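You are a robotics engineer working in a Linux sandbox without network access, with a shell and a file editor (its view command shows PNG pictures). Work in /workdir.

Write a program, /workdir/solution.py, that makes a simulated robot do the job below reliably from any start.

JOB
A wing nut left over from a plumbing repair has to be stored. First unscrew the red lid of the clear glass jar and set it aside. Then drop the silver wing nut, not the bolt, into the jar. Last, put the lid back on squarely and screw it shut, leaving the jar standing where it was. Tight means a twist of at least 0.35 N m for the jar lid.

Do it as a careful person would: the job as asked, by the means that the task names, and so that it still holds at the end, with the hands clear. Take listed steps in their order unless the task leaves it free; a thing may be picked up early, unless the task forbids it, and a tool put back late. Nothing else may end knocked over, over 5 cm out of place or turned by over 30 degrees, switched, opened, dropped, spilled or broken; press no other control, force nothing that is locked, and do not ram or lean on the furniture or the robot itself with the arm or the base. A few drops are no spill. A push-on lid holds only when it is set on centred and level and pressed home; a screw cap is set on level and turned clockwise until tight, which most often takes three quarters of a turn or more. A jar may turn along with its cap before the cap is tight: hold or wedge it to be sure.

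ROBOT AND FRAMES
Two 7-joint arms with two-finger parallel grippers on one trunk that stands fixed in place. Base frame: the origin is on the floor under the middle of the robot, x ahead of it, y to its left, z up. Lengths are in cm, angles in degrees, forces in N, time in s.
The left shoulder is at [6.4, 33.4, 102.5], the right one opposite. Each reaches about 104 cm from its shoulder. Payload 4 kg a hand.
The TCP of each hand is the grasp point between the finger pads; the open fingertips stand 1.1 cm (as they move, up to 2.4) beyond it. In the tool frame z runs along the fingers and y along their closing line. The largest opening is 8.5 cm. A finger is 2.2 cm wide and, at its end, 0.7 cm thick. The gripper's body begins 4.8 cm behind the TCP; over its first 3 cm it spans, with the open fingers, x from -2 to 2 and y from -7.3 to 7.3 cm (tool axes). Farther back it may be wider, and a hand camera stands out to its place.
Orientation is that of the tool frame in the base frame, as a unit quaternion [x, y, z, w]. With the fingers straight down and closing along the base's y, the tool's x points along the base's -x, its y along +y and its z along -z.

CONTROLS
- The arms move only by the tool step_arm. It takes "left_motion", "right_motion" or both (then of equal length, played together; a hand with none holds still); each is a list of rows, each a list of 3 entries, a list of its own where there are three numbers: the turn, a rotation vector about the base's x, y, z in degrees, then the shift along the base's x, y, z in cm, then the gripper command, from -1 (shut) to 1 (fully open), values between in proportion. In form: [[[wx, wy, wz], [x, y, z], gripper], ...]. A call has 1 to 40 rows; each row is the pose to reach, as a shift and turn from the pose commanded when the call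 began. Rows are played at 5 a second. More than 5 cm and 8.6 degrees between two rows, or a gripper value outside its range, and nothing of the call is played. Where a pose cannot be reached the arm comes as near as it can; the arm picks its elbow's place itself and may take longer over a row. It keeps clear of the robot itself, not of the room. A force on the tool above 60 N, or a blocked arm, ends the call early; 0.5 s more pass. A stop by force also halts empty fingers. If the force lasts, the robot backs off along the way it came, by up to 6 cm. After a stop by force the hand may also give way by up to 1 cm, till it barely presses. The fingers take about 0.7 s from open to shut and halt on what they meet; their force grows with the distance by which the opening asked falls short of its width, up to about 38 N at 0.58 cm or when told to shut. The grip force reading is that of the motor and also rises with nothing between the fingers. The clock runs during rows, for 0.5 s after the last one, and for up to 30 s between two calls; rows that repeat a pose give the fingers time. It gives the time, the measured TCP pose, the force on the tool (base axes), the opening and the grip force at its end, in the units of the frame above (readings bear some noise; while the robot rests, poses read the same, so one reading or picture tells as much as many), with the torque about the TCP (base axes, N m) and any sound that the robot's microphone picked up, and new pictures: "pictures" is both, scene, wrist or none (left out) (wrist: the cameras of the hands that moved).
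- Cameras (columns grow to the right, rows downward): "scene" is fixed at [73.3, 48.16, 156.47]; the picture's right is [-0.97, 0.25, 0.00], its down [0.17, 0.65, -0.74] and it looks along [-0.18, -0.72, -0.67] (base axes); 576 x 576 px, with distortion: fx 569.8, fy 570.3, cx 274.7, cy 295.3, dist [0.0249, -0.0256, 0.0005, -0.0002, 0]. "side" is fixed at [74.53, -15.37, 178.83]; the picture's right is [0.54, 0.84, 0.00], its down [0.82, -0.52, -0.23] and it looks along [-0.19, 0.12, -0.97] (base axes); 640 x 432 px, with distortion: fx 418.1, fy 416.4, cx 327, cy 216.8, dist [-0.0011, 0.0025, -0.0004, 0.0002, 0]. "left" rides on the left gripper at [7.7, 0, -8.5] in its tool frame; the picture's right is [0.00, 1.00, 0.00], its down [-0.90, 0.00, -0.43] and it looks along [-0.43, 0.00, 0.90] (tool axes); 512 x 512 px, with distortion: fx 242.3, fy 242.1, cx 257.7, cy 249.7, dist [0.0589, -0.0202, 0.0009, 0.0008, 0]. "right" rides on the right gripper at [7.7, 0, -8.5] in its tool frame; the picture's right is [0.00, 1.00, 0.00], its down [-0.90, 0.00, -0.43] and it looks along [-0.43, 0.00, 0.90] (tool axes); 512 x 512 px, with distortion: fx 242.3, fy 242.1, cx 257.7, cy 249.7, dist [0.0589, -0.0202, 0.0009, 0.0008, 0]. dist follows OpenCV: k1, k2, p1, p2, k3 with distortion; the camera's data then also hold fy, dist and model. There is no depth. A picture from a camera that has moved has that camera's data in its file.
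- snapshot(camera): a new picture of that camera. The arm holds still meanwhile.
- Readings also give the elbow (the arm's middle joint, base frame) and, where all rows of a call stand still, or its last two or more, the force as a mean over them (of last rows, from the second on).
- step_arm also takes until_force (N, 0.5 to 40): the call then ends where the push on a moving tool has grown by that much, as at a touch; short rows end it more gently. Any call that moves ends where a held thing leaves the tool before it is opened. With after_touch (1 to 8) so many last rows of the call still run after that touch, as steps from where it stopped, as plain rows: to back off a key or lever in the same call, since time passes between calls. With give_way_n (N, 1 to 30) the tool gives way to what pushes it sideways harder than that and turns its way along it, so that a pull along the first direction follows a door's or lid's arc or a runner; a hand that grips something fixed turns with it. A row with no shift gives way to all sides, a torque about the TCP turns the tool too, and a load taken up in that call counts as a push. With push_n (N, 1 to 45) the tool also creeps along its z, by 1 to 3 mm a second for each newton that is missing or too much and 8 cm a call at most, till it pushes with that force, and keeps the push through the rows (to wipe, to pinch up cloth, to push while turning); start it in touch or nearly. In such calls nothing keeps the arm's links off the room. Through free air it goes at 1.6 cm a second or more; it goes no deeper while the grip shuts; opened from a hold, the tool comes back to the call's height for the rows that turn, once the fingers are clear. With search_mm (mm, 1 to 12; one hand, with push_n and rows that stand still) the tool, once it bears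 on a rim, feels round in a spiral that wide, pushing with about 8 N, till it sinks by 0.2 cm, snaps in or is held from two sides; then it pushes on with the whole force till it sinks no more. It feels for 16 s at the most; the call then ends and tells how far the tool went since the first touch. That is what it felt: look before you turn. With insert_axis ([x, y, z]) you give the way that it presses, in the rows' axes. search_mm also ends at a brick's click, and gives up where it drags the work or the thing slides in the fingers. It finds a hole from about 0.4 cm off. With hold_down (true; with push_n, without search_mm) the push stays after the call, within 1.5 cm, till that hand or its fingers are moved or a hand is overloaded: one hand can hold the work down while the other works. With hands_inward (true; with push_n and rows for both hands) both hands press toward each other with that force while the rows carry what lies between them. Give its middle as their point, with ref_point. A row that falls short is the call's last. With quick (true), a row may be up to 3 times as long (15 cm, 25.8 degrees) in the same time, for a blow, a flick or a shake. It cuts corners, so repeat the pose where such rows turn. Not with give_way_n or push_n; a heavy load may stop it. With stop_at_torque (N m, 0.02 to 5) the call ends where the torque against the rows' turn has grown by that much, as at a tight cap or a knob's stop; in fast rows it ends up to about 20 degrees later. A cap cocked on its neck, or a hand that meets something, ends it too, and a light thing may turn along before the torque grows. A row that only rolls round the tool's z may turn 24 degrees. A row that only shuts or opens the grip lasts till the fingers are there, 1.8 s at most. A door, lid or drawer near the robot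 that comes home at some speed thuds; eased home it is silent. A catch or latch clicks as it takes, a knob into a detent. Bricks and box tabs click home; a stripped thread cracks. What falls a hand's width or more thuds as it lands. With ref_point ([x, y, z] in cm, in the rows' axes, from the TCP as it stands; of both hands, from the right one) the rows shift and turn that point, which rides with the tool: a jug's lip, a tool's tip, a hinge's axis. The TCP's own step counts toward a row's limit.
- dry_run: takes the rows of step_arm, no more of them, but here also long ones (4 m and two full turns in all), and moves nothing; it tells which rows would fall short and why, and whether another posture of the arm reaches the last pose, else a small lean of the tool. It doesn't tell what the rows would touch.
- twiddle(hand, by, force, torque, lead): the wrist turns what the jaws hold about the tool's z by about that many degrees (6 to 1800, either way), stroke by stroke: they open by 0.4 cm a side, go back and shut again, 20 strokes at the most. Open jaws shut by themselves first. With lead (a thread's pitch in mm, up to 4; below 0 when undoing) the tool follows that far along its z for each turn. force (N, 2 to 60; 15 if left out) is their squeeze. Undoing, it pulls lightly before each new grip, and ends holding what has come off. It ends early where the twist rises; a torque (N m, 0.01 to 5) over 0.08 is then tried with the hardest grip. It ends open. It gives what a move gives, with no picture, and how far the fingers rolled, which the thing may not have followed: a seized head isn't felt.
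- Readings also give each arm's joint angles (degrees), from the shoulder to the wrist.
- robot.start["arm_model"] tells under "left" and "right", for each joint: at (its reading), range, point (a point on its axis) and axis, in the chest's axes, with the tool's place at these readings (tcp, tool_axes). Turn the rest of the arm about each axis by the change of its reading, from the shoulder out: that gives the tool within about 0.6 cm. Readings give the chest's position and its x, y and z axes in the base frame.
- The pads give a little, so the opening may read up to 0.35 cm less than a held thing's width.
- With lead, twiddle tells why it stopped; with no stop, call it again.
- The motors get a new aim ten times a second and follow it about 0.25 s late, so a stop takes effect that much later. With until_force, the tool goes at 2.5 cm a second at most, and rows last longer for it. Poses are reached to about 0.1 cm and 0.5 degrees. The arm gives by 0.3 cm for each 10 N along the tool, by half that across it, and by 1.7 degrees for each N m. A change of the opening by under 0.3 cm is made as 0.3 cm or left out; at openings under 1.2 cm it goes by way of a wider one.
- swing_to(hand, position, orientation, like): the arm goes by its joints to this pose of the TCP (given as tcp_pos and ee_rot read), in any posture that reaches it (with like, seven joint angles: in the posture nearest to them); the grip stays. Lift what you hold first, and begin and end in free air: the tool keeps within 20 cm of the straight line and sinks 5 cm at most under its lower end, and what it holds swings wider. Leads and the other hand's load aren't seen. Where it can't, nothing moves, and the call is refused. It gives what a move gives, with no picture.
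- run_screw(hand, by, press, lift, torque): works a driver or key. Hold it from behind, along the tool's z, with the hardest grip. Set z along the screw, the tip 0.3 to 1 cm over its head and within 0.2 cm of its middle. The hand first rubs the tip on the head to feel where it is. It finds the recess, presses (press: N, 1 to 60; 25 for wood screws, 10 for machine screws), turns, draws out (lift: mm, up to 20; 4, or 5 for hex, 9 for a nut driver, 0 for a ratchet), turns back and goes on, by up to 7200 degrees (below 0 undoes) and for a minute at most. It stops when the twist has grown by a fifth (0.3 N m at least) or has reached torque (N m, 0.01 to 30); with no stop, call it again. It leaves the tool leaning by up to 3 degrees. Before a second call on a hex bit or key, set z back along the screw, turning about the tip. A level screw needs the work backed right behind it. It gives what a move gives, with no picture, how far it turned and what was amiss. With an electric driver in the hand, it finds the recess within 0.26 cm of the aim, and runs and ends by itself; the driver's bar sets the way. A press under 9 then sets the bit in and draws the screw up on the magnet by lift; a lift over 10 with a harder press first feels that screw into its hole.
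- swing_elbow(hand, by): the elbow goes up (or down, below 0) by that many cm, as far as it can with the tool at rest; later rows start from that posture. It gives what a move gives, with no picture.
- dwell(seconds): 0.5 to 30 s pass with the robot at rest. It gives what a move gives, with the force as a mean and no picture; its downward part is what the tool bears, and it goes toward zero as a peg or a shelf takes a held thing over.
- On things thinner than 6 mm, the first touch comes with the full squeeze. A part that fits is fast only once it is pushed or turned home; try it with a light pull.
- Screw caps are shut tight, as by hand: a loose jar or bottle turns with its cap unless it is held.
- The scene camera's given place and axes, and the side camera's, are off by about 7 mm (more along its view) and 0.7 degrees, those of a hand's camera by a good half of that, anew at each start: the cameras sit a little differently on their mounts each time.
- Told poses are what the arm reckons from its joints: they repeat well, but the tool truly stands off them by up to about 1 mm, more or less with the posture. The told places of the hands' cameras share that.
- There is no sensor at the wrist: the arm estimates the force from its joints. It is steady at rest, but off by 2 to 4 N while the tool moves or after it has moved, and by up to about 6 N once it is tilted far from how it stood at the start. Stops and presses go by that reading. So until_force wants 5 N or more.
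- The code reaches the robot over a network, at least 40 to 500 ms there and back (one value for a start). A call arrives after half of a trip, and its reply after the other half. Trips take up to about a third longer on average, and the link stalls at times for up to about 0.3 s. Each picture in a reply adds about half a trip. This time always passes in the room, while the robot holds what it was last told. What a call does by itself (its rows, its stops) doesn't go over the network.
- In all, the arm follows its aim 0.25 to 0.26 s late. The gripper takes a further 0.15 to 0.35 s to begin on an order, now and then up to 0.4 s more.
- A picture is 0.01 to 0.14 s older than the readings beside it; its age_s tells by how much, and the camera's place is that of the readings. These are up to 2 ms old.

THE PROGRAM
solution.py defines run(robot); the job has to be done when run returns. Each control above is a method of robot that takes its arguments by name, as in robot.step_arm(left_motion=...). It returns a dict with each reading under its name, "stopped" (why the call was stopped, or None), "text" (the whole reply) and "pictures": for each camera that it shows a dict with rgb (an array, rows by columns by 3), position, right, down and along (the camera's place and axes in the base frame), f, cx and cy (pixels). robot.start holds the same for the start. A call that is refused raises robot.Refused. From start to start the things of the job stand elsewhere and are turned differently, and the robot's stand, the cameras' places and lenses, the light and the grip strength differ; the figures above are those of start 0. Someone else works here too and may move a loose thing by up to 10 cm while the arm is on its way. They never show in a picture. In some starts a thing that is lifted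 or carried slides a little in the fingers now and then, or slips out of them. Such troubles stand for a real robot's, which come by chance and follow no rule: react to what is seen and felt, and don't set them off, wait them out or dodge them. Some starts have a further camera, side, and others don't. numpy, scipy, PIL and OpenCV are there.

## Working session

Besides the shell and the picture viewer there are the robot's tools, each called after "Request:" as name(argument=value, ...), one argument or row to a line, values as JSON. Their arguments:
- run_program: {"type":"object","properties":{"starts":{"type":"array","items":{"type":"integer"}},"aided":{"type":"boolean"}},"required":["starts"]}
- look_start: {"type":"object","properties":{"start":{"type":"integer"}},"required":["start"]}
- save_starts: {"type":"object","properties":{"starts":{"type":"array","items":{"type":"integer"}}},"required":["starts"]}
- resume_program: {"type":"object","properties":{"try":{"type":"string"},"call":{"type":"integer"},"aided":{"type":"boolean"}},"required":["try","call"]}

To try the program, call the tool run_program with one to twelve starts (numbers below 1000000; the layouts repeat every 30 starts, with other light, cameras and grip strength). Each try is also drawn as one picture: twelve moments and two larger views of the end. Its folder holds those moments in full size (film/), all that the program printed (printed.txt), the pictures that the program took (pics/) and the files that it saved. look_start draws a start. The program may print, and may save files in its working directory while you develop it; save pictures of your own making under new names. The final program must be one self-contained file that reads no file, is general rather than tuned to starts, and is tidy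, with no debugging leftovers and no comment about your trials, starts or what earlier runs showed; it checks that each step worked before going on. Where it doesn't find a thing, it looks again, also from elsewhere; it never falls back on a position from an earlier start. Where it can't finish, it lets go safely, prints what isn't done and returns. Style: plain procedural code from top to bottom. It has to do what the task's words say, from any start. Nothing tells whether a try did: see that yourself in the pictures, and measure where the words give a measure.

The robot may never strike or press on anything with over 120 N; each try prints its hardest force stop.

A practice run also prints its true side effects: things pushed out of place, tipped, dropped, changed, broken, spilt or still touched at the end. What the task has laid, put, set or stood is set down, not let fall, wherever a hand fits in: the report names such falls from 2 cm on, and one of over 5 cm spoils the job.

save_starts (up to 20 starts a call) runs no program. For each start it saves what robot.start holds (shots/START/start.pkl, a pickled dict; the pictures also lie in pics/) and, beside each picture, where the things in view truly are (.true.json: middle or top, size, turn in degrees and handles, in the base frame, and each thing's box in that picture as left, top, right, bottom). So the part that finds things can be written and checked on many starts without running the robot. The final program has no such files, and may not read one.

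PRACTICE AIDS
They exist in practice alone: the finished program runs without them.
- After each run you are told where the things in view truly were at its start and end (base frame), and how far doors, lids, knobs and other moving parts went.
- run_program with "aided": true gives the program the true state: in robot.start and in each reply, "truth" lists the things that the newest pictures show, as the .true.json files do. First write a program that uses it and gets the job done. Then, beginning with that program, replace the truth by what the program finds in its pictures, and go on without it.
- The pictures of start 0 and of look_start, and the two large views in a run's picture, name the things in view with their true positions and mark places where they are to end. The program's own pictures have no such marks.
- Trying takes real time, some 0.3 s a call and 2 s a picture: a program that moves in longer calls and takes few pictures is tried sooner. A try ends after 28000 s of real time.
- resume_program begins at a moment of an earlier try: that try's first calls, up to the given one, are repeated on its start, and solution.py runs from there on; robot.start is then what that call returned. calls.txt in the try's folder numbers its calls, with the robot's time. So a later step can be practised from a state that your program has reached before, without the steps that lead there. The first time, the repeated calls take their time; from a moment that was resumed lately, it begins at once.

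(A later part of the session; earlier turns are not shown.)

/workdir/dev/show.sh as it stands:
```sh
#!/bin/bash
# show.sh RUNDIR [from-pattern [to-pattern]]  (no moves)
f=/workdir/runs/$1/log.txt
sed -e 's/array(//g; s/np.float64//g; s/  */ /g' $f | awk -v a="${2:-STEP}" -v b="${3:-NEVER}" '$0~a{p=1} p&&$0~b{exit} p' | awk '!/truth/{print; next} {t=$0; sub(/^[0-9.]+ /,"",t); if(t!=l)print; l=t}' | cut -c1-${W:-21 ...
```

```bash
cd /workdir; cat src/f_move.py src/g_jar.py
```

```text
# ---------------------------------------------------------------- moving and looking

def pose(hand):
    reading = state["reading"]
    return np.array(reading[hand + "_tcp_pos"], float), Rotation.from_quat(reading[hand + "_ee_rot"])


def opening(hand):
    return state["reading"][hand + "_opening"]


def look(robot, hand):
    arms = np.vstack([arm_balls(side, *pose(side), opening(side)) for side in SHOULDER])
    shot = robot.snapshot(camera=hand)
    if "truth" in shot: log("      truth", hand, [(t["name"][-3:], t["centre"], t.get("yaw"), t.get("tilt")) for t in shot["truth"] if t["name"] in ("glass jar", "jar lid", "wing nut")])  # DEV
    return dict(shot["pictures"][hand], camera=hand, arms=arms)


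def wait(robot, seconds=0.5):
    state["reading"] = robot.dwell(seconds=seconds)


def still(hand, count):
    return [[[0, 0, 0], [0, 0, 0], state["grip"][hand]]] * count


def play(robot, hand, rows, **options):
    state["reading"] = robot.step_arm(**{hand + "_motion": rows}, **options)
    return state["reading"]["stopped"]


def move(robot, hand, position, rotation=None, step=3.0, turn=8.0, **options):
    """Go straight to a pose; tells whether the hand got there without a stop."""
    start, start_rotation = pose(hand)
    shift = position - start
    spin = np.zeros(3) if rotation is None else (rotation * start_rotation.inv()).as_rotvec(degrees=True)
    count = int(np.clip(np.ceil(max(np.linalg.norm(shift) / step, np.linalg.norm(spin) / turn)), 1, 40))
    rows = [[(spin * part).tolist(), (shift * part).tolist(), state["grip"][hand]]
            for part in np.arange(1, count + 1) / count]
    stopped = play(robot, hand, rows, **options)
    r = state["reading"]; log("   move", hand, position, "miss", pose(hand)[0] - position, "F", r[hand + "_ft_force"], "Tz", r["left_torque"][2], r["right_torque"][2], "op", opening(hand), "J", np.round(r[hand + "_joint angles"]).astype(int), stopped or "", [l for l in r["text"].split("\n") if not l.startswith(("left", "right", "chest", "time", "truth"))] or "")  # DEV
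    return not stopped and np.linalg.norm(pose(hand)[0] - position) < 0.8


def set_fingers(robot, hand, width):
    """Open or shut the fingers; gives the opening that they end at."""
    state["grip"][hand] = float(np.clip(2 * width / FULL_OPENING - 1, -1, 1))
    play(robot, hand, still(hand, 2))
    log("   fingers", hand, width, opening(hand), state["reading"][hand + "_gripper_force"])  # DEV
    return opening(hand)


def swing(robot, hand, position, rotation, like):
    state["reading"] = robot.swing_to(hand=hand, position=position.tolist(), orientation=rotation.as_quat().tolist(),
                                      like=like)
    log("   swing", hand, pose(hand)[0], np.round(state["reading"][hand + "_joint angles"]), state["reading"]["stopped"])  # DEV


def left_obstacles(but=None):
    return np.vstack([clutter(but), jar_balls(world["jar"]), arm_balls("right", *pose("right"), opening("right"))])


def travel(robot, position, rotation, load=NO_BALLS):
    """Take the left hand up, across and down to a pose, by the lowest way that is clear."""
    start, obstacles = pose("left"), left_obstacles()
    if apart(start[0], position) < 1.0 and position[2] > start[0][2] - 0.3:
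        move(robot, "left", position, leaned(position, start[1]))
        return move(robot, "left", position, rotation)

    def gap(step):
        return room(arm_balls("left", *step, opening("left"), load), obstacles)

    ways = []
    lowest = max(start[0][2], position[2])
    for height in np.arange(lowest, max(world["table"] + 27, lowest + 1), 3.0):
        way = [(np.r_[end[:2], height], turn) for end, turn in (start, (position, rotation))]
        way = [(place, leaned(place, turn)) for place, turn in way]
        least = min(gap(step) for step in between(*way, 4 + int(apart(start[0], position) / 2)))
        ways.append((min(least, 2.5), -height, way))
        if least >= 2.5:
            break
    least, _, (rise, cross) = max(ways, key=lambda entry: entry[:2])
    log("   travel gap", least, "height", rise[0][2])  # DEV
    if rise[0][2] > start[0][2] + 0.3:
        move(robot, "left", *rise)
    if cross[0][2] > position[2] + 0.3 and not move(robot, "left", *cross):
        return False
    return move(robot, "left", position, rotation)


def look_down_on(robot, place, height):
    """Picture from the left camera straight above a place, with the TCP this high over the top."""
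    obstacles, outward = left_obstacles(), bearing(place - SHOULDER["left"])
    views = []
    for turn in range(-90, 91, 30):
        for tilt in range(15, 56, 10):
            for back, up in ((0, 0), (3, 0), (0, 6), (7, 6)):
                rotation = frame(outward + turn, tilt)
                position = place - rotation.apply(CAMERA_PLACE) - back * heading(outward)
                position[2] = world["table"] + height + up
                cost = lack(spare_reach("left", position, rotation), 1.5, 0) + abs(tilt - 22) / 40 + abs(turn) / 90
                views.append((cost + back / 4 + up / 6, (position, rotation)))
    view = cheapest(views, lambda *view: lack(room(arm_balls("left", *view), obstacles), 4, 1))[1]
    if view is not None:
        travel(robot, *view)
    return look(robot, "left")


def at_rest(robot, measure):
    """Measure a place until two answers in a row agree; None if the thing isn't seen or keeps moving."""
    last = measure()
    for _ in range(10):
        if last is None:
            break
        wait(robot)
        now = measure()
        if now is not None and apart(now, last) < 0.1:
            return now
        last = now
    return None


def orbit(robot, hand, centre, turns):
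    """Pictures of a point from the present pose swung round it by each of the turns."""
    position, rotation = pose(hand)
    pictures = []
    for turn in turns:
        place, swung = centre + turn.apply(position - centre), turn * rotation
        move(robot, hand, place, leaned(place, swung) if hand == "left" else swung)
        pictures.append(look(robot, hand))
    return pictures


# ---------------------------------------------------------------- finding things

def survey(robot):
    """Find the jar, the top that it stands on and what else lies there."""
    views = [([56, 4, 112], frame(-8, 38)), ([56, -2, 110], frame(-22, 52)), ([50, 12, 108], frame(-10, 18)),
             ([52, 16, 112], frame(10, 45))]
    swing(robot, "left", np.array(views[0][0], float), views[0][1], [32, 16, 0, 74, 9, 55, -24])
    for position, rotation in views:
        move(robot, "left", np.array(position, float), rotation)
        first = look(robot, "left")
        lid = spot_lid(first)
        if lid is not None:
            break
    else:
        return False
    low, high = find_top([first], lid - UP * CLOSED_HEIGHT)
    position = np.array([np.clip(low[0] + 4, 46, 68), np.clip((high[1] + lid[1]) / 2, -3, 25), lid[2] + 17])
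    move(robot, "left", position, leaned(position, frame(-5, 30)))
    pictures = [first, look(robot, "left")]
    fit = fit_red(pictures, lid, (3, 3, 0.01)) or fit_red(pictures[:1], lid, (3, 3, 0.01))
    foot = (fit[0] if fit else lid) - UP * CLOSED_HEIGHT
    world.update(jar=foot, table=foot[2])
    world["low"], world["high"] = find_top(pictures, foot)
    world["brush"] = np.vstack([find_brush(picture) for picture in pictures])
    for picture in pictures:
        note_parts(picture)
    for place in search_places():
        if world["parts"] and world["parts"][0]["promise"] > 0.33:
            break
        note_parts(look_down_on(robot, place, 20))
    log("survey jar", foot, "top", world["low"], world["high"], "parts", [(p["at"][:2].round(1), round(float(p["promise"]), 2)) for p in world["parts"]])  # DEV
    if not world["parts"]:
        return False
    world["nut"] = world["parts"][0]["at"]
    return True


def search_places():
    return [np.array([world["low"][0] + x, world["high"][1] - y, world["table"]]) for y in (11, 30, 46) for x in (8, 24)]


def find_jar(picture):
    """Foot of the jar, by its lid or, when it is open, by the red collar on its neck; None if it isn't seen."""
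    if world["open"]:
        fit = fit_red([picture], world["jar"] + UP * COLLAR_LEVEL, radius=COLLAR_RADIUS, height=0)
        return fit and fit[0] - UP * COLLAR_LEVEL
    for guess in (spot_lid(picture, world["table"] + CLOSED_HEIGHT), world["jar"] + UP * CLOSED_HEIGHT):
        fit = guess is not None and fit_red([picture], guess, (3, 0.02 if picture["camera"] in state["true"] else 1, 0.01))
        if fit:
            return np.r_[fit[0][:2], world["table"]]
    return None


def see_jar(robot, hand):
    """Update the jar's place from a hand's camera; gives how far off it was, or infinity if it isn't seen at rest."""
    foot = at_rest(robot, lambda: find_jar(look(robot, hand)))
    log("see_jar", hand, foot, state.get("fit"))  # DEV
    if foot is None:
        return np.inf
    foot, world["jar"] = world["jar"], np.r_[foot[:2], world["table"]]
    return apart(foot, world["jar"])


def set_table(height):
    world["table"] = height
    world["jar"] = np.r_[world["jar"][:2], height]


# ---------------------------------------------------------------- holding and carrying the jar

def park_left(robot):
    position = np.array([min(world["low"][0], 48.0), 30.0, world["table"] + 26])
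    return travel(robot, position, frame(0, 15))


def raise_right(robot):
    """Open the right hand and lift it off the jar."""
    set_fingers(robot, "right", FULL_OPENING)
    state["holding"] = False
    position = pose("right")[0]
    move(robot, "right", np.r_[position[:2], max(position[2], world["table"] + HOLD_HEIGHT + 12)], step=2.0)


def calibrate_right(robot, azimuth):
    """Find how the right camera sits on its mount, and the height of the top, by looking at the lid from three sides."""
    top, start = world["jar"] + UP * CLOSED_HEIGHT, pose("right")
    turns = [about(heading(azimuth), -28), about(heading(azimuth), 28), about(UP, -15 if azimuth > -25 else 15),
             Rotation.identity()]
    first = look(robot, "right")
    pictures = orbit(robot, "right", top, turns)
    before, after = find_jar(first), find_jar(pictures[-1])
    if before is None or after is None or apart(before, after) > 0.25:
        return False
    fit = fit_red(pictures, top, (3, 1.5, 0.01), calibrate="right")
    log("calibrate right", fit and fit[0], state["fit"])  # DEV
    if fit:
        state["true"].add("right")
        world["jar"] = fit[0] - UP * CLOSED_HEIGHT
        set_table(world["jar"][2])
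    return bool(fit)


def close_on_jar(robot):
    """Shut the right hand, which stands open round the jar."""
    foot = find_jar(look(robot, "right"))
    log("close_on_jar", foot, pose("right")[0], state.get("fit"))  # DEV
    if foot is None or apart(foot, pose("right")[0]) > 1.5:
        return False
    world["jar"] = np.r_[foot[:2], world["table"]]
    move(robot, "right", *hold_pose(world["jar"], world["side"]), step=0.5)
    state["holding"] = abs(set_fingers(robot, "right", 0) - 2 * JAR_RADIUS) < 0.55
    return state["holding"]


def take_jar(robot):
    """Lower the open right hand over the jar and grip it low on its wall."""
    for _ in range(8):
        raise_right(robot)
        cost, side = min((hold_cost(world["jar"], side), side) for side in range(-60, 61, 5))
        log("take_jar side", side, cost)  # DEV
        position, rotation = hold_pose(world["jar"], side)
        move(robot, "right", position + 12 * UP - 4 * heading(side), rotation)
        off = see_jar(robot, "right")
        if np.isinf(off):
            move(robot, "right", position + 22 * UP - 6 * heading(side), frame(side, HOLD_TILT - 5))
            if np.isinf(see_jar(robot, "right")):
                look_down_on(robot, world["jar"], 26)
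                see_jar(robot, "left")
                park_left(robot)
        if off > 2 or not ("right" in state["true"] or calibrate_right(robot, side)):
            continue
        move(robot, "right", world["jar"] + UP * (HOLD_HEIGHT + 8), rotation)
        if see_jar(robot, "right") > 1.0:
            continue
        move(robot, "right", world["jar"] + UP * (HOLD_HEIGHT + 7), rotation)
        world["side"] = side
        if move(robot, "right", *hold_pose(world["jar"], side), step=0.5, until_force=9) and close_on_jar(robot):
            return True
    return False


def bring_jar(robot, goal, side):
    """Carry the jar low over the top to a place, stand it there and take a fresh hold of it."""
    for attempt in range(5):
        if not (state["holding"] or take_jar(robot)):
            return False
        if apart(world["jar"], goal) < 1.0 and (attempt or abs(side - world["side"]) < 5):
            return True
        lift = carry_lift(world["jar"], world["side"], goal, side) or BRUSH_HEIGHT + 1.5
        position, rotation = hold_pose(np.r_[goal[:2], world["table"]], side)
        log("bring_jar", goal, side, lift)  # DEV
        if move(robot, "right", pose("right")[0] + UP * lift, step=0.7):
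            move(robot, "right", position + UP * lift, rotation, step=1.5, turn=4.0)
        reached, rotation = pose("right")
        world.update(jar=np.r_[reached[:2], world["table"]], side=bearing(rotation.apply(UP)))
        move(robot, "right", world["jar"] + UP * (HOLD_HEIGHT - 0.5), step=0.3, until_force=6)
        set_fingers(robot, "right", FULL_OPENING)
        state["holding"] = False
        close_on_jar(robot)
    return False


def make_room(robot):
    """Have the jar stand, held, where the left hand can work on it and on the nut."""
    if not (state["holding"] or take_jar(robot)):
        return False
    spot = choose_work_spot(world["jar"], world["side"])
    log("work spot", spot, state["work_cost"])  # DEV
    return spot is not None and bring_jar(robot, *spot)


def hold_jar(robot):
    park_left(robot)
    swing(robot, "right", np.array([62.0, -15.0, world["table"] + 32]), frame(25, HOLD_TILT), [12, 14, 0, 130, 15, -42, -10])
    if not take_jar(robot):
        return False
    world["home"] = (world["jar"], world["side"])
    return make_room(robot)


def return_jar(robot):
    park_left(robot)
    if not bring_jar(robot, *world["home"]):
        return False
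    raise_right(robot)
    move(robot, "right", pose("right")[0] + 8 * UP - 6 * heading(world["side"]))
    see_jar(robot, "right")
    return apart(world["jar"], world["home"][0]) < 2
```

```bash
cd /workdir; cat src/h_lid.py src/i_nut.py src/j_run.py
```

```text
# ---------------------------------------------------------------- taking the lid off and putting it on

def holds_lid():
    return abs(opening("left") - 2 * LID_RADIUS + 0.1) < 0.45 and state["grip"]["left"] < 0


def lid_load():
    return lid_balls(UP * (LID_GRIP + LID_HEIGHT))


def hover_over_jar(robot, load=NO_BALLS):
    position = world["jar"] + UP * (CLOSED_HEIGHT + 5.5)
    return travel(robot, position, leaned(position, frame(world["side"])), load)


def feel_lid(robot):
    """Height of the top of the lid on the jar, felt with the shut fingertips; None if they meet nothing."""
    set_fingers(robot, "left", FULL_OPENING)
    hover_over_jar(robot)
    set_fingers(robot, "left", 0)
    touch = world["jar"] + UP * (CLOSED_HEIGHT + fingertip(0))
    move(robot, "left", touch + 1.8 * UP, leaned(touch + 1.8 * UP, frame(world["side"])))
    free = move(robot, "left", touch - 1.5 * UP, step=0.2, until_force=6)
    position, rotation = pose("left")
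    hover_over_jar(robot)
    set_fingers(robot, "left", FULL_OPENING)
    log("feel_lid", free, (position + rotation.apply([0, 0, fingertip(0)]))[2])  # DEV
    return None if free else (position + rotation.apply([0, 0, fingertip(0)]))[2]


def calibrate_left(robot):
    """Feel how high the lid stands, then find how the left camera sits on its mount by looking from three sides."""
    hover_over_jar(robot)
    height = None if np.isinf(see_jar(robot, "left")) else feel_lid(robot)
    if height is None:
        return False
    set_table(height - CLOSED_HEIGHT)
    top = world["jar"] + UP * CLOSED_HEIGHT
    pictures = orbit(robot, "left", top, [about(UP, angle) for angle in (45, 0, -45)])
    fit = fit_red(pictures, top, calibrate="left")
    log("calibrate left", fit and fit[0], state["fit"])  # DEV
    if fit:
        state["true"].add("left")
        world["jar"] = np.r_[fit[0][:2], world["table"]]
    return bool(fit)


def grip_lid(robot, top, yaw):
    """Turn the open fingers to a yaw round the lid on the jar, and shut them."""
    set_fingers(robot, "left", 7.6)
    move(robot, "left", top + UP * LID_GRIP, frame(yaw), turn=8.0)
    set_fingers(robot, "left", 0)
    return holds_lid()


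def unscrew(robot):
    """Turn the lid by quarter turns until it lifts off."""
    top, side = world["jar"] + UP * CLOSED_HEIGHT, world["side"]
    move(robot, "left", top + UP * (LID_GRIP + 2), frame(side - STROKE / 2))
    if not move(robot, "left", top + UP * LID_GRIP, step=0.4, until_force=8):
        return False
    for stroke in range(1, 15):
        if not grip_lid(robot, top, side - STROKE / 2):
            return False
        top = top + UP * THREAD_PITCH * STROKE / 360 * (stroke <= 5)
        move(robot, "left", top + UP * LID_GRIP, frame(side + STROKE / 2), turn=5.0 if stroke == 1 else 7.5)
        if stroke >= 4:
            if move(robot, "left", top + UP * (LID_GRIP + 1.5), step=0.25, until_force=9) and holds_lid():
                world["open"] = True
                return True
            move(robot, "left", top + UP * LID_GRIP, step=0.5)
    return False


def open_jar(robot):
    return any(calibrate_left(robot) for _ in range(3)) and unscrew(robot)


def set_lid_aside(robot):
    cost, choice = choose_lid_spot(world["jar"], world["side"], free_spots(LID_HEIGHT + 1, LID_RADIUS))
    log("lid spot", cost, choice)  # DEV
    if choice is None:
        return False
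    position, rotation = choice[0] + UP * (LID_HEIGHT + LID_GRIP), frame(choice[1])
    travel(robot, position + 2.5 * UP, rotation, lid_load())
    move(robot, "left", position - 0.8 * UP, rotation, step=0.3, until_force=6)
    set_fingers(robot, "left", FULL_OPENING)
    world["lid"] = np.r_[position[:2], world["table"] + LID_HEIGHT]
    move(robot, "left", position + 5 * UP, leaned(position + 5 * UP, rotation))
    return not np.isinf(see_lid(robot))


def find_lid(picture):
    """Middle of the lid's upper face as it lies on the top, or None."""
    for guess in (spot_lid(picture, world["table"] + LID_HEIGHT), world["lid"]):
        fit = guess is not None and fit_red([picture], guess)
        if fit:
            return fit[0]
    return None


def see_lid(robot):
    """Update the lid's place; gives how far off it was, or infinity if it isn't seen at rest."""
    top = at_rest(robot, lambda: find_lid(look(robot, "left")))
    log("see_lid", top, state.get("fit"))  # DEV
    if top is None:
        return np.inf
    top, world["lid"] = world["lid"], top
    return apart(top, world["lid"])


def take_lid(robot):
    """Pick the lid up from the top."""
    for _ in range(6):
        set_fingers(robot, "left", FULL_OPENING)
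        cost, grip = choose_pinch(world["lid"], 2 * LID_RADIUS, FULL_OPENING, left_obstacles(world["lid"]))
        log("take_lid", cost, grip)  # DEV
        if grip is None:
            return False
        position, rotation = pinch_pose(world["lid"], *grip, 2 * LID_RADIUS)
        travel(robot, position + 4 * UP, leaned(position + 4 * UP, rotation))
        if see_lid(robot) > 1.0:
            continue
        position, rotation = pinch_pose(world["lid"], *grip, 2 * LID_RADIUS)
        move(robot, "left", position + 2.5 * UP, rotation)
        if move(robot, "left", position, step=0.4, until_force=6):
            set_fingers(robot, "left", 0)
            state["lid in hand"] = (rotation.inv().apply(world["lid"] - position), rotation.inv().apply(UP))
        move(robot, "left", position + 3 * UP, step=1.0)
        if holds_lid():
            world["lid"] = None
            return True
    return False


def held_lid(robot):
    """Middle of the held lid's upper face and its axis, in the tool's frame; None if it isn't seen there."""
    position, rotation = pose("left")
    top, axis = state["lid in hand"]
    fit = fit_red([look(robot, "left")], position + rotation.apply(top), (0.5, 0.5, 6.0), rotation.apply(axis))
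    log("held_lid", fit, state["fit"])  # DEV
    return fit and (rotation.inv().apply(fit[0] - position), rotation.inv().apply(fit[1]))


def lid_over(top, yaw):
    """The left hand's pose that has the held lid level, with the middle of its upper face at top."""
    offset, axis = state["lid in hand"]
    rotation = frame(yaw)
    rotation = Rotation.align_vectors([UP], [rotation.apply(axis)])[0] * rotation
    return top - rotation.apply(offset), rotation


def put_lid_on(robot):
    """Set the held lid level on the neck and let go of it; tells whether the hand had it till then."""
    top, yaw = world["jar"] + UP * CLOSED_HEIGHT, world["side"] + STROKE / 2
    position, rotation = lid_over(top + 3 * UP, yaw)
    travel(robot, position, leaned(position, rotation), lid_load())
    if not holds_lid():
        return False
    state["lid in hand"] = held_lid(robot) or state["lid in hand"]
    move(robot, "left", *lid_over(top + 1.8 * UP, yaw))
    position, rotation = lid_over(top + THREAD_PITCH * UP, yaw)
    move(robot, "left", position - 0.5 * UP, rotation, step=0.15, until_force=6)
    log("lid contact", pose("left")[0] - position)  # DEV
    if pose("left")[0][2] > position[2] + 0.3:
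        play(robot, "left", still("left", 10), push_n=6, search_mm=4, insert_axis=[0, 0, -1])
        log("lid search", pose("left")[0] - position, state["reading"]["stopped"])  # DEV
    return True


def lid_stands_under(robot, excess):
    """Let go and feel whether the lid lies on the jar no more than this much higher than when it was shut."""
    height = feel_lid(robot)
    return height is not None and height < world["table"] + CLOSED_HEIGHT + excess


def twist():
    return state["reading"]["left_torque"][2]


def screw_shut(robot):
    """Turn the lid clockwise by quarter turns, and by small steps once it resists, until it has stayed tight."""
    top, side = world["jar"] + UP * (CLOSED_HEIGHT + THREAD_PITCH), world["side"]
    end, idle, tight_steps = frame(side - STROKE / 2), [twist()], 0
    move(robot, "left", top + UP * (LID_GRIP + 1), frame(side + STROKE / 2))
    for stroke in range(8):
        if not grip_lid(robot, top - UP * THREAD_PITCH * min(stroke * STROKE / 360, 1), side + STROKE / 2):
            return False
        if move(robot, "left", pose("left")[0], end, turn=5.0, push_n=5, stop_at_torque=0.4) and stroke < 2:
            idle.append(twist())
        log("stroke", stroke, "left over", np.degrees((pose("left")[1] * end.inv()).magnitude()), twist(), idle)  # DEV
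        for _ in range(int(np.degrees((pose("left")[1] * end.inv()).magnitude()) / 3)):
            move(robot, "left", pose("left")[0], about(UP, -3) * pose("left")[1])
            tight_steps += twist() - np.mean(idle) > TIGHT
            log("twist", twist() - np.mean(idle), state["reading"]["right_torque"][2])  # DEV
            if tight_steps == 4:
                return True
    return False


def close_jar(robot):
    hover_over_jar(robot)
    see_jar(robot, "left")
    for _ in range(4):
        if not take_lid(robot):
            return False
        if put_lid_on(robot) and lid_stands_under(robot, 0.55) and screw_shut(robot) and lid_stands_under(robot, 0.2):
            world["open"] = False
            return True
        if feel_lid(robot) is not None and not (unscrew(robot) and set_lid_aside(robot)):
            return False
    return False


# ---------------------------------------------------------------- the nut

def holds_nut():
    return 0.5 < opening("left") < 2.2 and state["grip"]["left"] < -0.9


def spot_nut(picture):
    """Middle of the nut if this picture shows it closely enough to tell it from the bolt, or None."""
    note_parts(picture)
    camera = mount(picture)[0]
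    for place in [world["nut"]] + [part["at"] for part in world["parts"]]:
        hub = find_hub(picture, place) if apart(place, camera) < 18 else None
        if hub is not None:
            return hub
    return None


def find_nut(robot):
    """Look from straight above at the likely places in turn; gives the nut's wing bearing, or None."""
    places, visited = search_places(), []
    target = world["nut"]
    for _ in range(14):
        picture = look_down_on(robot, target, 11)
        hub = spot_nut(picture)
        log("find_nut", target, hub, state.get("hub"))  # DEV
        if hub is not None:
            world["nut"] = hub
            if apart(hub, target) < 2.0:
                return wing_direction(picture, hub)
            target = hub
            continue
        visited.append(target)
        left = [place for place in [part["at"] for part in world["parts"]] + places
                if all(apart(place, seen) > 3 for seen in visited)]
        if not left:
            break
        target = left[0]
    return None


def take_nut(robot):
    """Pinch the nut by its hub; tells whether the hand has it."""
    wings = find_nut(robot)
    if wings is None:
        return False
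    nut = world["nut"]
    cost, grip = choose_pinch(nut, 1.2, NUT_OPENING, left_obstacles(nut), wings)
    log("take_nut", nut, "wings", wings, cost, grip)  # DEV
    if cost >= 50:
        park_left(robot)
        make_room(robot)
        return False
    set_fingers(robot, "left", NUT_OPENING)
    position, rotation = pinch_pose(nut, *grip, 1.2)
    travel(robot, position + 4 * UP, leaned(position + 4 * UP, rotation))
    hub = at_rest(robot, lambda: spot_nut(look(robot, "left")))
    log("hover hub", hub, state.get("hub"))  # DEV
    if hub is not None:
        world["nut"] = hub
    if hub is None or apart(hub, nut) > 0.7:
        return False
    position, rotation = pinch_pose(hub, *grip, 1.2)
    move(robot, "left", position + 2.5 * UP, rotation)
    if move(robot, "left", position, step=0.4, until_force=6):
        set_fingers(robot, "left", 0)
        if not holds_nut():
            set_fingers(robot, "left", NUT_OPENING)
    move(robot, "left", position + 3 * UP, step=1.0)
    state["nut in hand"] = rotation.inv().apply(hub - position)
    return holds_nut()


def drop_nut(robot):
    """Dip the nut into the jar's neck and let it go."""
    rotation = frame(world["side"])
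    position = world["jar"] + UP * (JAR_HEIGHT + fingertip(1.2)) - rotation.apply([state["nut in hand"][0] / 2, 0, 0])
    travel(robot, position + 2.5 * UP, leaned(position + 2.5 * UP, rotation), balls_at(UP * 2.0, 2.0))
    if holds_nut() and move(robot, "left", position - 1.2 * UP, rotation, step=0.4, until_force=6):
        set_fingers(robot, "left", opening("left") + 0.8)
        wait(robot)
    hover_over_jar(robot)


def jar_bottom(robot):
    """Fine detail on the jar's bottom, seen down through its neck."""
    picture = look_down_on(robot, world["jar"], 15)
    offsets = level_grid((-5, -5), (5, 5), HUB_HEIGHT, 0.15)
    image, seen = from_above(picture, world["jar"] + offsets)
    inside = seen & (np.linalg.norm(offsets[..., :2], axis=-1) < 3.0) & ~grow(red_mask(image), 4)
    return fine_detail(np.log(image.astype(np.float32) + 8), inside)


def store_nut(robot):
    for _ in range(8):
        set_fingers(robot, "left", FULL_OPENING)
        empty = jar_bottom(robot)
        if not take_nut(robot):
            continue
        drop_nut(robot)
        set_fingers(robot, "left", FULL_OPENING)
        world["parts"] = [part for part in world["parts"] if apart(part["at"], world["nut"]) > 1.5]
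        change = (jar_bottom(robot) - empty).max()
        log("nut_in_jar", float(change), float(empty.max()))  # DEV
        if change > 0.1:
            return True
    return False


# ---------------------------------------------------------------- the job

def run(robot):
    state.update(reading=robot.start, grip={"left": 1.0, "right": 1.0}, holding=False, true=set(),
                 correction={"left": np.zeros(6), "right": np.zeros(6)})
    world.update(lid=None, open=False, parts=[], brush=NO_BALLS)
    if "RESUME" in globals(): RESUME(robot)  # DEV
    steps = [(survey, "find the jar and the nut"), (hold_jar, "take hold of the jar"), (open_jar, "unscrew the lid"),
             (set_lid_aside, "set the lid aside"), (store_nut, "drop the nut into the jar"),
             (close_jar, "screw the lid back on"), (return_jar, "stand the jar where it was")]
    for index, (step, name) in enumerate(steps):
        if index < state.get("first", 0): continue  # DEV
        log("STEP", name); import pickle; pickle.dump((dict(state, reading=state["reading"]["time_s"]), world), open(f"step{index}.pkl", "wb"))  # DEV
        if not step(robot):
            print("Not done:", "; ".join(name for _, name in steps[index:]))
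            return
    print("Done: the nut is in the jar, and the jar is shut and in its place.")
```

```bash
cd /workdir; ls dev runs | head -100; cat dev/brief.sh dev/resume.py dev/t4.py dev/t6.py dev/pics.py dev/off.py
```

```text
dev:
brief.sh
build.sh
cam.py
drops.py
lib.py
m.png
m1.png
m2.png
m3.png
m4.png
m5.png
m6.png
m_collect.py
m_drop.py
mont.py
off.py
pics.py
resume.py
show.sh
t1.py
t2.py
t3.py
t4.py
t5.py
t6.py
t7.py
t8.py

runs:
002_start0
003_start0
004_start0
005_start0
006_start0
007_start0
008_start0
009_start0
010_start0
010_start1
010_start10
010_start11
010_start2
010_start3
010_start4
010_start5
010_start6
010_start7
010_start8
010_start9
011_start0
011_start1
011_start2
011_start3
011_start4
011_start5
011_start6
011_start7
011_start8
011_start9
012_start10
012_start11
012_start12
012_start13
012_start14
012_start15
012_start16
012_start17
012_start18
012_start19
013_start0
014_start1
014_start2
014_start3
015_start10
015_start11
015_start4
015_start5
015_start6
015_start7
015_start8
015_start9
016_start12
016_start13
016_start14
016_start15
016_start16
016_start17
016_start18
016_start19
017_start30
017_start31
017_start33
017_start35
017_start36
017_start37
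017_start40
017_start42
017_start43
017_start44
#!/bin/bash
# brief.sh RUNDIR [from [to]]
W=400 /workdir/dev/show.sh "$@" | grep -v -e fingers -e ' move ' -e truth -e travel -e swing -e '^ ' | sed -E 's/\(\[[-0-9., ]*\]\), (\[\([0-9]+)/\1/; s/([0-9]\.[0-9]{2})[0-9]+/\1/g' | awk '/twist/{t=t" "$3"/"$4; next} {if(t){print "   twist"t; t=""} print}' | cut -c1-${W:-200}
# usage: resume.py RUN STEP [extra.py]   builds solution.py so that it goes on from that step of that run
import sys, pickle, base64, glob, os, numpy as np
run, step = sys.argv[1], int(sys.argv[2])
raw = open(f'/workdir/runs/{run}/step{step}.pkl', 'rb').read()
st, w = pickle.loads(raw)
calls = [l.split() for l in open(f'/workdir/runs/{run}/calls.txt') if l[0].isdigit()]
t = st['reading']
n = min(calls, key=lambda c: abs(float(c[1]) - t))
src = ''.join(open(f).read() for f in sorted(glob.glob('/workdir/src/*.py')))
src += f'''

def RESUME(robot):
    import pickle, base64
    st, w = pickle.loads(base64.b64decode("{base64.b64encode(raw).decode()}"))
    state.update(st, reading=robot.start, first={step}); world.update(w)
    if "left_tcp_pos" not in robot.start: wait(robot)
    if "EXTRA" in globals(): EXTRA(robot)
'''
if len(sys.argv) > 3: src += '\n' + open(sys.argv[3]).read()
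open('/workdir/solution.py', 'w').write(src)
compile(src, 's', 'exec')
print('time', t, 'call', n)
exec(open('dev/off.py').read())
for i in range(20):
    setworld(i); n=nut_truth(i); V=[covered(p,i) for p in views(i)]
    world['brush']=np.vstack([find_brush(p) for p in V[:2]])
    for p in V[:2]: note_parts(p)
    o=' '.join(('N' if apart(q['at'],n)<1.5 else 'B' if apart(q['at'],BOLT[i])<4.2 else '?')+f"{q['promise']:.2f}/{q['length']:.1f}" for q in world['parts'])
    world['nut']=world['parts'][0]['at']; foot=world['jar']; t=time.time()
    c,az=min((hold_cost(foot,a),a) for a in range(-60,61,5))
    w=choose_work_spot(foot,az); t=time.time()-t
    if w is None: print(i,o,'NO SPOT'); continue
    l=choose_lid_spot(*w,free_spots(2.5,LID_RADIUS))
    pc,pi=choose_pinch(world['nut'],1.2,4.5,np.vstack([clutter(world['nut']),holder_balls(*w),lid_balls(l[1][0]+1.5*UP)]),n[2])
    print(i,o,'| jar',foot[:2],f'az {az} c{c:.1f} ->',w[0][:2].round(1),w[1],f"c{state['work_cost']:.1f} lift",carry_lift(foot,az,*w),'lid',l[1][0][:2].round(1),l[1][1],f'c{l[0]:.1f} nut',n[:2],f'c{pc:.1f} az {pi[0]:.0f} t{pi[1]} skew {(pi[0]-n[2]+90)%180-90:.0f} {t:.1f}s')
exec(open('/workdir/dev/drops.py').read())
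D=dropdata(); ims=[];lab=[]; rows=[]; n=dict(high=0,highmiss=0,boltfalse=0,bolt=0,hubfalse=0,hover=0,hovermiss=0)
def vis(l):
    a,ln,cut,inside,tone=state['fallen']; v=np.clip(np.exp(tone)-8,0,255).astype(np.uint8); v[inside&~shrink(inside,1)]=(0,0,255)
    ims.append(np.ascontiguousarray(v[::-1,::-1])); lab.append(f'{l} a{a:.1f} l{ln:.1f} {cut:d}')
for d in D:
    p=enter(d); t=d['nut']; note_parts(p)
    if t and t['tilt']>10:
        c=np.array(t['centre']); part=min(world['parts'],key=lambda q:apart(q['middle'],c),default=None)
        ok=part is not None and apart(part['middle'],c)<1.5
        if d['tag']=='high': n['high']+=1; n['highmiss']+=not ok
        if d['tag']=='hover':
            n['hover']+=1; n['hovermiss']+=not ok
            if not ok: print('hover',d['f'][-30:],part and apart(part['middle'],c))
        if d['tag']=='close':
            if not ok: print('no part',d['f']); continue
            if find_hub(p,part['at']) is not None: n['hubfalse']+=1; print('hub',state['hub'],t['tilt'],(wing_direction(p,find_hub(p,part['at']))-t['yaw']+90)%180-90)
            r=find_fallen_nut(p,part['middle'])
            if r is None: vis(f"{d['run']} miss"); continue
            e=(r[1]-t['yaw']+90)%180-90
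            rows.append([apart(r[0],c),e,*state['fallen'][:2],part['promise']])
            if abs(e)>12 or apart(r[0],c)>.8: vis(f"{d['run']} {e:.0f}")
    for part in world['parts']:
        if (not t or apart(part['middle'],t['centre'])>3) and apart(part['at'],p['position'])<18:
            n['bolt']+=1
            if find_fallen_nut(p,part['middle']): n['boltfalse']+=1; vis(f"{d['run']} FALSE {d['tag'][:2]}")
print(n,len(rows)); print('err ang area len promise'); print(np.percentile(rows,[0,5,50,95,100],axis=0))
if ims: mont(ims[:40],'/tmp/m.png',8,190,lab)
import sys,glob,json,re,os
def pic_times(run):
    """(time, path) of each snapshot"""
    calls=[l.split() for l in open(f'/workdir/runs/{run}/calls.txt') if l[0].isdigit()]
    ts=[float(c[1]) for c in calls if c[3]=='snapshot']
    fs=sorted(f for f in glob.glob(f'/workdir/runs/{run}/pics/*.png') if not os.path.basename(f).startswith('000'))
    assert len(ts)==len(fs),(run,len(ts),len(fs))
    return list(zip(ts,fs))
def log_times(run,pat):
    return [(float(l.split()[0]),l) for l in open(f'/workdir/runs/{run}/log.txt') if re.search(pat,l) and l[0].isdigit()]
def pics_at(run,pat):
    """the last picture taken at each log line that matches"""
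    pt=pic_times(run); out=[]
    for t,l in log_times(run,pat):
        c=[p for p in pt if p[0]<=t+1.2]
        if c: out.append((c[-1][1],l))
    return out
import sys; sys.path.insert(0,'/workdir/dev')
from cam import loadpic, truth; from mont import mont
import glob,json,pickle,time
np=__import__('numpy'); np.set_printoptions(precision=2,suppress=True,linewidth=200)
src=''.join(open(f).read() for f in sorted(glob.glob('/workdir/src/*.py')))
exec(compile(src,'sol','exec'))
def reset():
    state['correction']={'left':np.zeros(6),'right':np.zeros(6)}
def lp(f):
    p=loadpic(f); p['camera']=f[:-4].split('_')[-1]; return p
reset()
def rundir(i): return f'/workdir/runs/{"011" if i<10 else "012"}_start{i}'
def views(i): return [lp(f) for f in sorted(glob.glob(rundir(i)+'/pics/*_left.png'))[1:]]
BOLT=[(71.8,9),(72.4,9),(80,.6),(59.7,24),(75,17.4),(83.1,9),(87.9,19),(85.7,9),(80.1,9),(81.8,14),(80,13.8),(80,1.8),(77.8,24),(80,.9),(90,14),(80.9,9),(92.5,14),(80,5.1),(93.8,14),(80,-.1)]
MOVED={3:(56.4,.8,20),15:(59.9,10.1,-132),17:(64.3,-.7,47)}
def nut_truth(i):
    t=truth(i)['wing nut']; return np.array(t['centre'][:2]+[t['yaw']])
def covered(p,i,extra=True):
    ax=np.array([p['right'],p['down'],p['along']]); T=np.array([[0,1,0],[-.9,0,-.43],[-.43,0,.9]])
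    R=Rotation.from_matrix(ax.T@T); tcp=p['position']-R.apply([7.7,0,-8.5])
    Tr=truth(i); j=np.array(Tr['glass jar']['centre'])-[0,0,4.9]
    p['arms']=arm_balls('left',tcp,R); world['jar']=j; return p
TOPS=[(59,18),(59,18),(59,23),(49,33),(54,23),(59,18),(54,28),(59,18),(64,18),(54,23),(59,18),(59,23),(39,33),(59,23),(59,23),(54,18),(54,23),(59,18),(59,23),(59,23)]
def setworld(i):
    world.update(table=80.,lid=None,parts=[],brush=NO_BALLS,low=np.array([TOPS[i][0],TOPS[i][1]-66.]),high=np.array([TOPS[i][0]+42.,TOPS[i][1]]))
```

```bash
cd /workdir; ls runs/016* ; d=$(ls -d runs/016* | tail -1); ls $d; bash dev/brief.sh $(ls -d runs/013* | head -1) | cut -c1-220 | head -120
```

```text
runs/016_start12:
calls.txt
film
film.png
log.txt
pics
printed.txt
solution.py
step0.pkl
step1.pkl
step2.pkl
step3.pkl
step4.pkl
step5.pkl
step6.pkl

runs/016_start13:
calls.txt
film
film.png
log.txt
pics
printed.txt
solution.py
step0.pkl
step1.pkl
step2.pkl
step3.pkl
step4.pkl
step5.pkl
step6.pkl

runs/016_start14:
calls.txt
film
film.png
log.txt
pics
printed.txt
solution.py
step0.pkl
step1.pkl
step2.pkl
step3.pkl
step4.pkl
step5.pkl
step6.pkl

runs/016_start15:
calls.txt
film
film.png
log.txt
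pics
printed.txt
solution.py
step0.pkl
step1.pkl
step2.pkl
step3.pkl
step4.pkl

runs/016_start16:
calls.txt
film
film.png
log.txt
pics
printed.txt
solution.py
step0.pkl
step1.pkl
step2.pkl
step3.pkl
step4.pkl
step5.pkl
step6.pkl

runs/016_start17:
calls.txt
film
film.png
log.txt
pics
printed.txt
solution.py
step0.pkl
step1.pkl
step2.pkl
step3.pkl
step4.pkl
step5.pkl
step6.pkl

runs/016_start18:
calls.txt
film
film.png
log.txt
pics
printed.txt
solution.py
step0.pkl
step1.pkl
step2.pkl
step3.pkl
step4.pkl
step5.pkl
step6.pkl

runs/016_start19:
calls.txt
film
film.png
log.txt
pics
printed.txt
solution.py
step0.pkl
step1.pkl
step2.pkl
step3.pkl
step4.pkl
step5.pkl
step6.pkl
calls.txt
film
film.png
log.txt
pics
printed.txt
solution.py
step0.pkl
step1.pkl
step2.pkl
step3.pkl
step4.pkl
step5.pkl
step6.pklsed: can't read /workdir/runs/runs/013_start0/log.txt: No such file or directory
```

```bash
cd /workdir; cat dev/show.sh; bash dev/brief.sh 013_start0 | cut -c1-200 | head -80; echo; bash dev/brief.sh 016_start19 | cut -c1-200 | head -40; python3 dev/t4.py 2>&1 | tail -3
```

```text
#!/bin/bash
# show.sh RUNDIR [from-pattern [to-pattern]]  (no moves)
f=/workdir/runs/$1/log.txt
sed -e 's/array(//g; s/np.float64//g; s/  */ /g' $f | awk -v a="${2:-STEP}" -v b="${3:-NEVER}" '$0~a{p=1} p&&$0~b{exit} p' | awk '!/truth/{print; next} {t=$0; sub(/^[0-9.]+ /,"",t); if(t!=l)print; l=t}' | cut -c1-${W:-210}
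0.0 STEP find the jar and the nut
12.9 survey jar [ 85.52 -13.65 79.73] top [ 58.77 -47.9 ] [100.77 18.1 ] parts [([ 69.3, -12.9]), 1.03), ([72.1, 6. ]), 0.08)]
12.9 STEP take hold of the jar
28.1 take_jar side 15 0.0
32.2 see_jar right [ 85.4 -13.12 79.73] [(71, 72)])
41.1 calibrate right [ 85.26 -13.34 89.92] ([-0.15, -0.22, 0.09, 0. , -0. , 0.06, 0.13, -0.2 , -0.14,
44.6 see_jar right [ 85.38 -13.34 79.82] [(55, 55)])
49.6 close_on_jar [ 85.56 -13.3 79.82] [ 85.37 -13.26 84.97] [(47, 47)])
53.2 work spot ([63.56, 10.09, 79.82]), 15) 5.75
53.2 bring_jar [63.57 10.1 79.82] 15 2.8
66.6 close_on_jar [63.69 10.28 79.82] [63.66 10.15 85.07] [(47, 47)])
70.1 STEP unscrew the lid
76.9 see_jar left [63.75 10.27 79.82] [(68, 72)])
84.1 touch table 80.05
93.7 calibrate left [63.47 10.06 90.15] ([-0.27, -0.21, 0. , -0. , 0. , 0.17, 0.09, 0.35, 0.22,
138.2 STEP set the lid aside
138.2 lid spot 1.0 ([66.21, -2.15, 80.05]), -60)
152.7 see_lid [66.11 -2.09 81.54] [(53, 72)])
152.7 STEP drop the nut into the jar
157.2 find_nut [ 69.27 -12.85 80.63] [ 69.17 -12.9 80.95] (1.19, 0.31)
157.2 take_nut [ 69.17 -12.9 80.95] wings 168.0 0.75 ((-26.41), 20)
163.3 hover hub [ 69.17 -12.95 80.95] (1.39, 0.46)
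193.5 STEP screw the lid back on
202.0 see_jar left [63.49 10.03 80.05] [(72, 72)])
203.5 take_lid 0.18 ((-30.72), 5)
209.0 see_lid [66.03 -2.08 81.54] [(55, 72)])
222.1 held_lid ([63.45, 10.06, 93.05]), [-0.00, 0.00 , 0.99])) [(56, 65)])
263.6 stopped at yaw -29.03 stroke 2
   twist 0.25/ 0.33/ 0.35/ 0.44/ 0.48/ 0.53/ 0.66/ 0.65/
278.3 STEP stand the jar where it was
282.6 bring_jar [ 85.56 -13.3 79.82] 15 2.8
294.1 close_on_jar None [ 85.58 -13.3 84.86] [(27, 47)])
297.9 take_jar side 15 0.0
300.6 see_jar right [ 85.31 -13.24 80.05] [(72, 72)])
303.7 see_jar right [ 85.49 -13.22 80.05] [(56, 58)])
308.7 close_on_jar None [ 85.51 -13.26 85.14] [(28, 47)])
312.4 take_jar side 15 0.0
315.2 see_jar right [ 85.32 -13.24 80.05] [(72, 72)])
318.3 see_jar right [ 85.5 -13.22 80.05] [(55, 55)])
323.3 close_on_jar [ 85.47 -13.18 80.05] [ 85.49 -13.2 85.26] [(34, 48)])
332.1 see_jar right [ 85.47 -13.11 80.05] [(47, 47)])

0.0 STEP find the jar and the nut
13.9 survey jar [91.19 -2.6 80.32] top [ 58.69 -42.6 ] [100.69 23.4 ] parts [([66.8, 13. ]), 0.84), ([60.6, -9.1]), 0.34), ([81., 2.]), 0.05)]
13.9 STEP take hold of the jar
29.5 take_jar side 30 0.38
34.4 see_jar right [90.64 -3.65 80.32] [(71, 72)])
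45.2 calibrate right [91. -3.32 89.98] ([ 0.36, 0.33, -0.44, -0. , -0. , 0.06, -0. , -0.5 , 0.34,
49.8 see_jar right [91.07 -3.33 79.88] [(63, 63)])
54.9 close_on_jar [91.19 -3.29 79.88] [91.08 -3.34 85.08] [(48, 48)])
58.8 work spot ([65.08, 0.99, 79.87]), 15) 5.85
58.8 bring_jar [65.09 1. 79.88] 15 2.8
71.0 close_on_jar [64.95 1.21 79.88] [65.1 1.06 88.09] [(48, 48)])
76.0 STEP unscrew the lid
82.8 see_jar left [64.94 1.69 79.88] [(70, 72)])
97.7 feel_lid False 90.13
104.9 calibrate left [64.94 1.31 90.13] ([-0. , -0.38, 0. , -0. , 0. , 0.1 , 0.35, 0.17, 0.1 ,
153.5 STEP set the lid aside
153.5 lid spot 2.78 ([74.13, 17.54, 80.03 ]), 0)
167.4 see_lid [74.22 17.7 81.52] [(55, 72)])
167.4 STEP drop the nut into the jar
178.2 find_nut [66.79 13. 81.22] [66.79 12.95 80.93] (1.17, 0.46)
178.2 take_nut [66.79 12.95 80.93] wings 129.0 0.18 ((-38.70), 0)
185.4 hover hub [66.79 12.95 80.93] (1.02, 0.78)
203.0 find_nut [66.79 12.95 80.93] [66.99 13.35 80.93] (1.18, 0.52)
203.0 take_nut [66.99 13.35 80.93] wings 147.0 0.16 ((-28.31), 0)
210.2 hover hub [66.94 13.35 80.93] (1.08, 0.65)
238.3 nut_in_jar 0.44 0.13
238.3 STEP screw the lid back on
246.6 see_jar left [64.98 1.32 80.03] [(72, 72)])
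248.3 take_lid 2.33 ((-93.02), 5)
255.7 see_lid [74.34 17.83 81.52] [(63, 72)])
271.1 held_lid ([64.90 , 1.43, 92.99]), [-0.01, 0.01, 0.99])) [(57, 66)])
275.5 lid contact [ 0.03 -0.02 0.73]
279.6 lid search [-0.21 -0.1 -0.16] stopped in row 10 (left hand): it sank and bears again, or is held from two sides; the commanded pose is now the measured one
295.6 feel_lid False 90.45
310.4 stroke 0 left over 0.43 0.16 [0.02, 0.16]
324.1 stroke 1 left over 0.77 0.05 [0.02, 0.16, 0.05]
337.7 stroke 2 left over 16.7 -0.17 [0.02, 0.16, 0.05]
   twist 0.32/-0.2 0.31/-0.24 0.32/-0.34 0.5/-0.42 0.45/-0.45
350.7 stroke 3 left over 87.63 -0.3 [0.02, 0.16, 0.05]
   twist 0.53/-0.23 0.64/-0.56
17 N1.02/2.7 B0.13/6.1 | jar [ 63.9 -24.4] az -20 c0.9 -> [65.4  3.6] 15 c5.3 lift 0.8 lid [72.8 12.2] 20 c2.0 nut [71.3 -5.4] c4.6 az -1 t15 skew -49 2.4s
18 N0.74/3.3 B0.22/6.9 | jar [ 81.  -16.4] az 5 c0.2 -> [67.   5.4] 15 c2.1 lift 0.8 lid [72.8 15.6] 20 c0.7 nut [89.2 12. ] c4.7 az -24 t35 skew 46 0.1s
19 N1.01/4.0 B0.07/6.0 | jar [91.2 -3.2] az 25 c0.2 -> [65.4  0.6] 15 c6.4 lift 2.8 lid [74.4 17.2] 0 c3.2 nut [66.9 12.8] c0.3 az -38 t0 skew 15 1.0s
```

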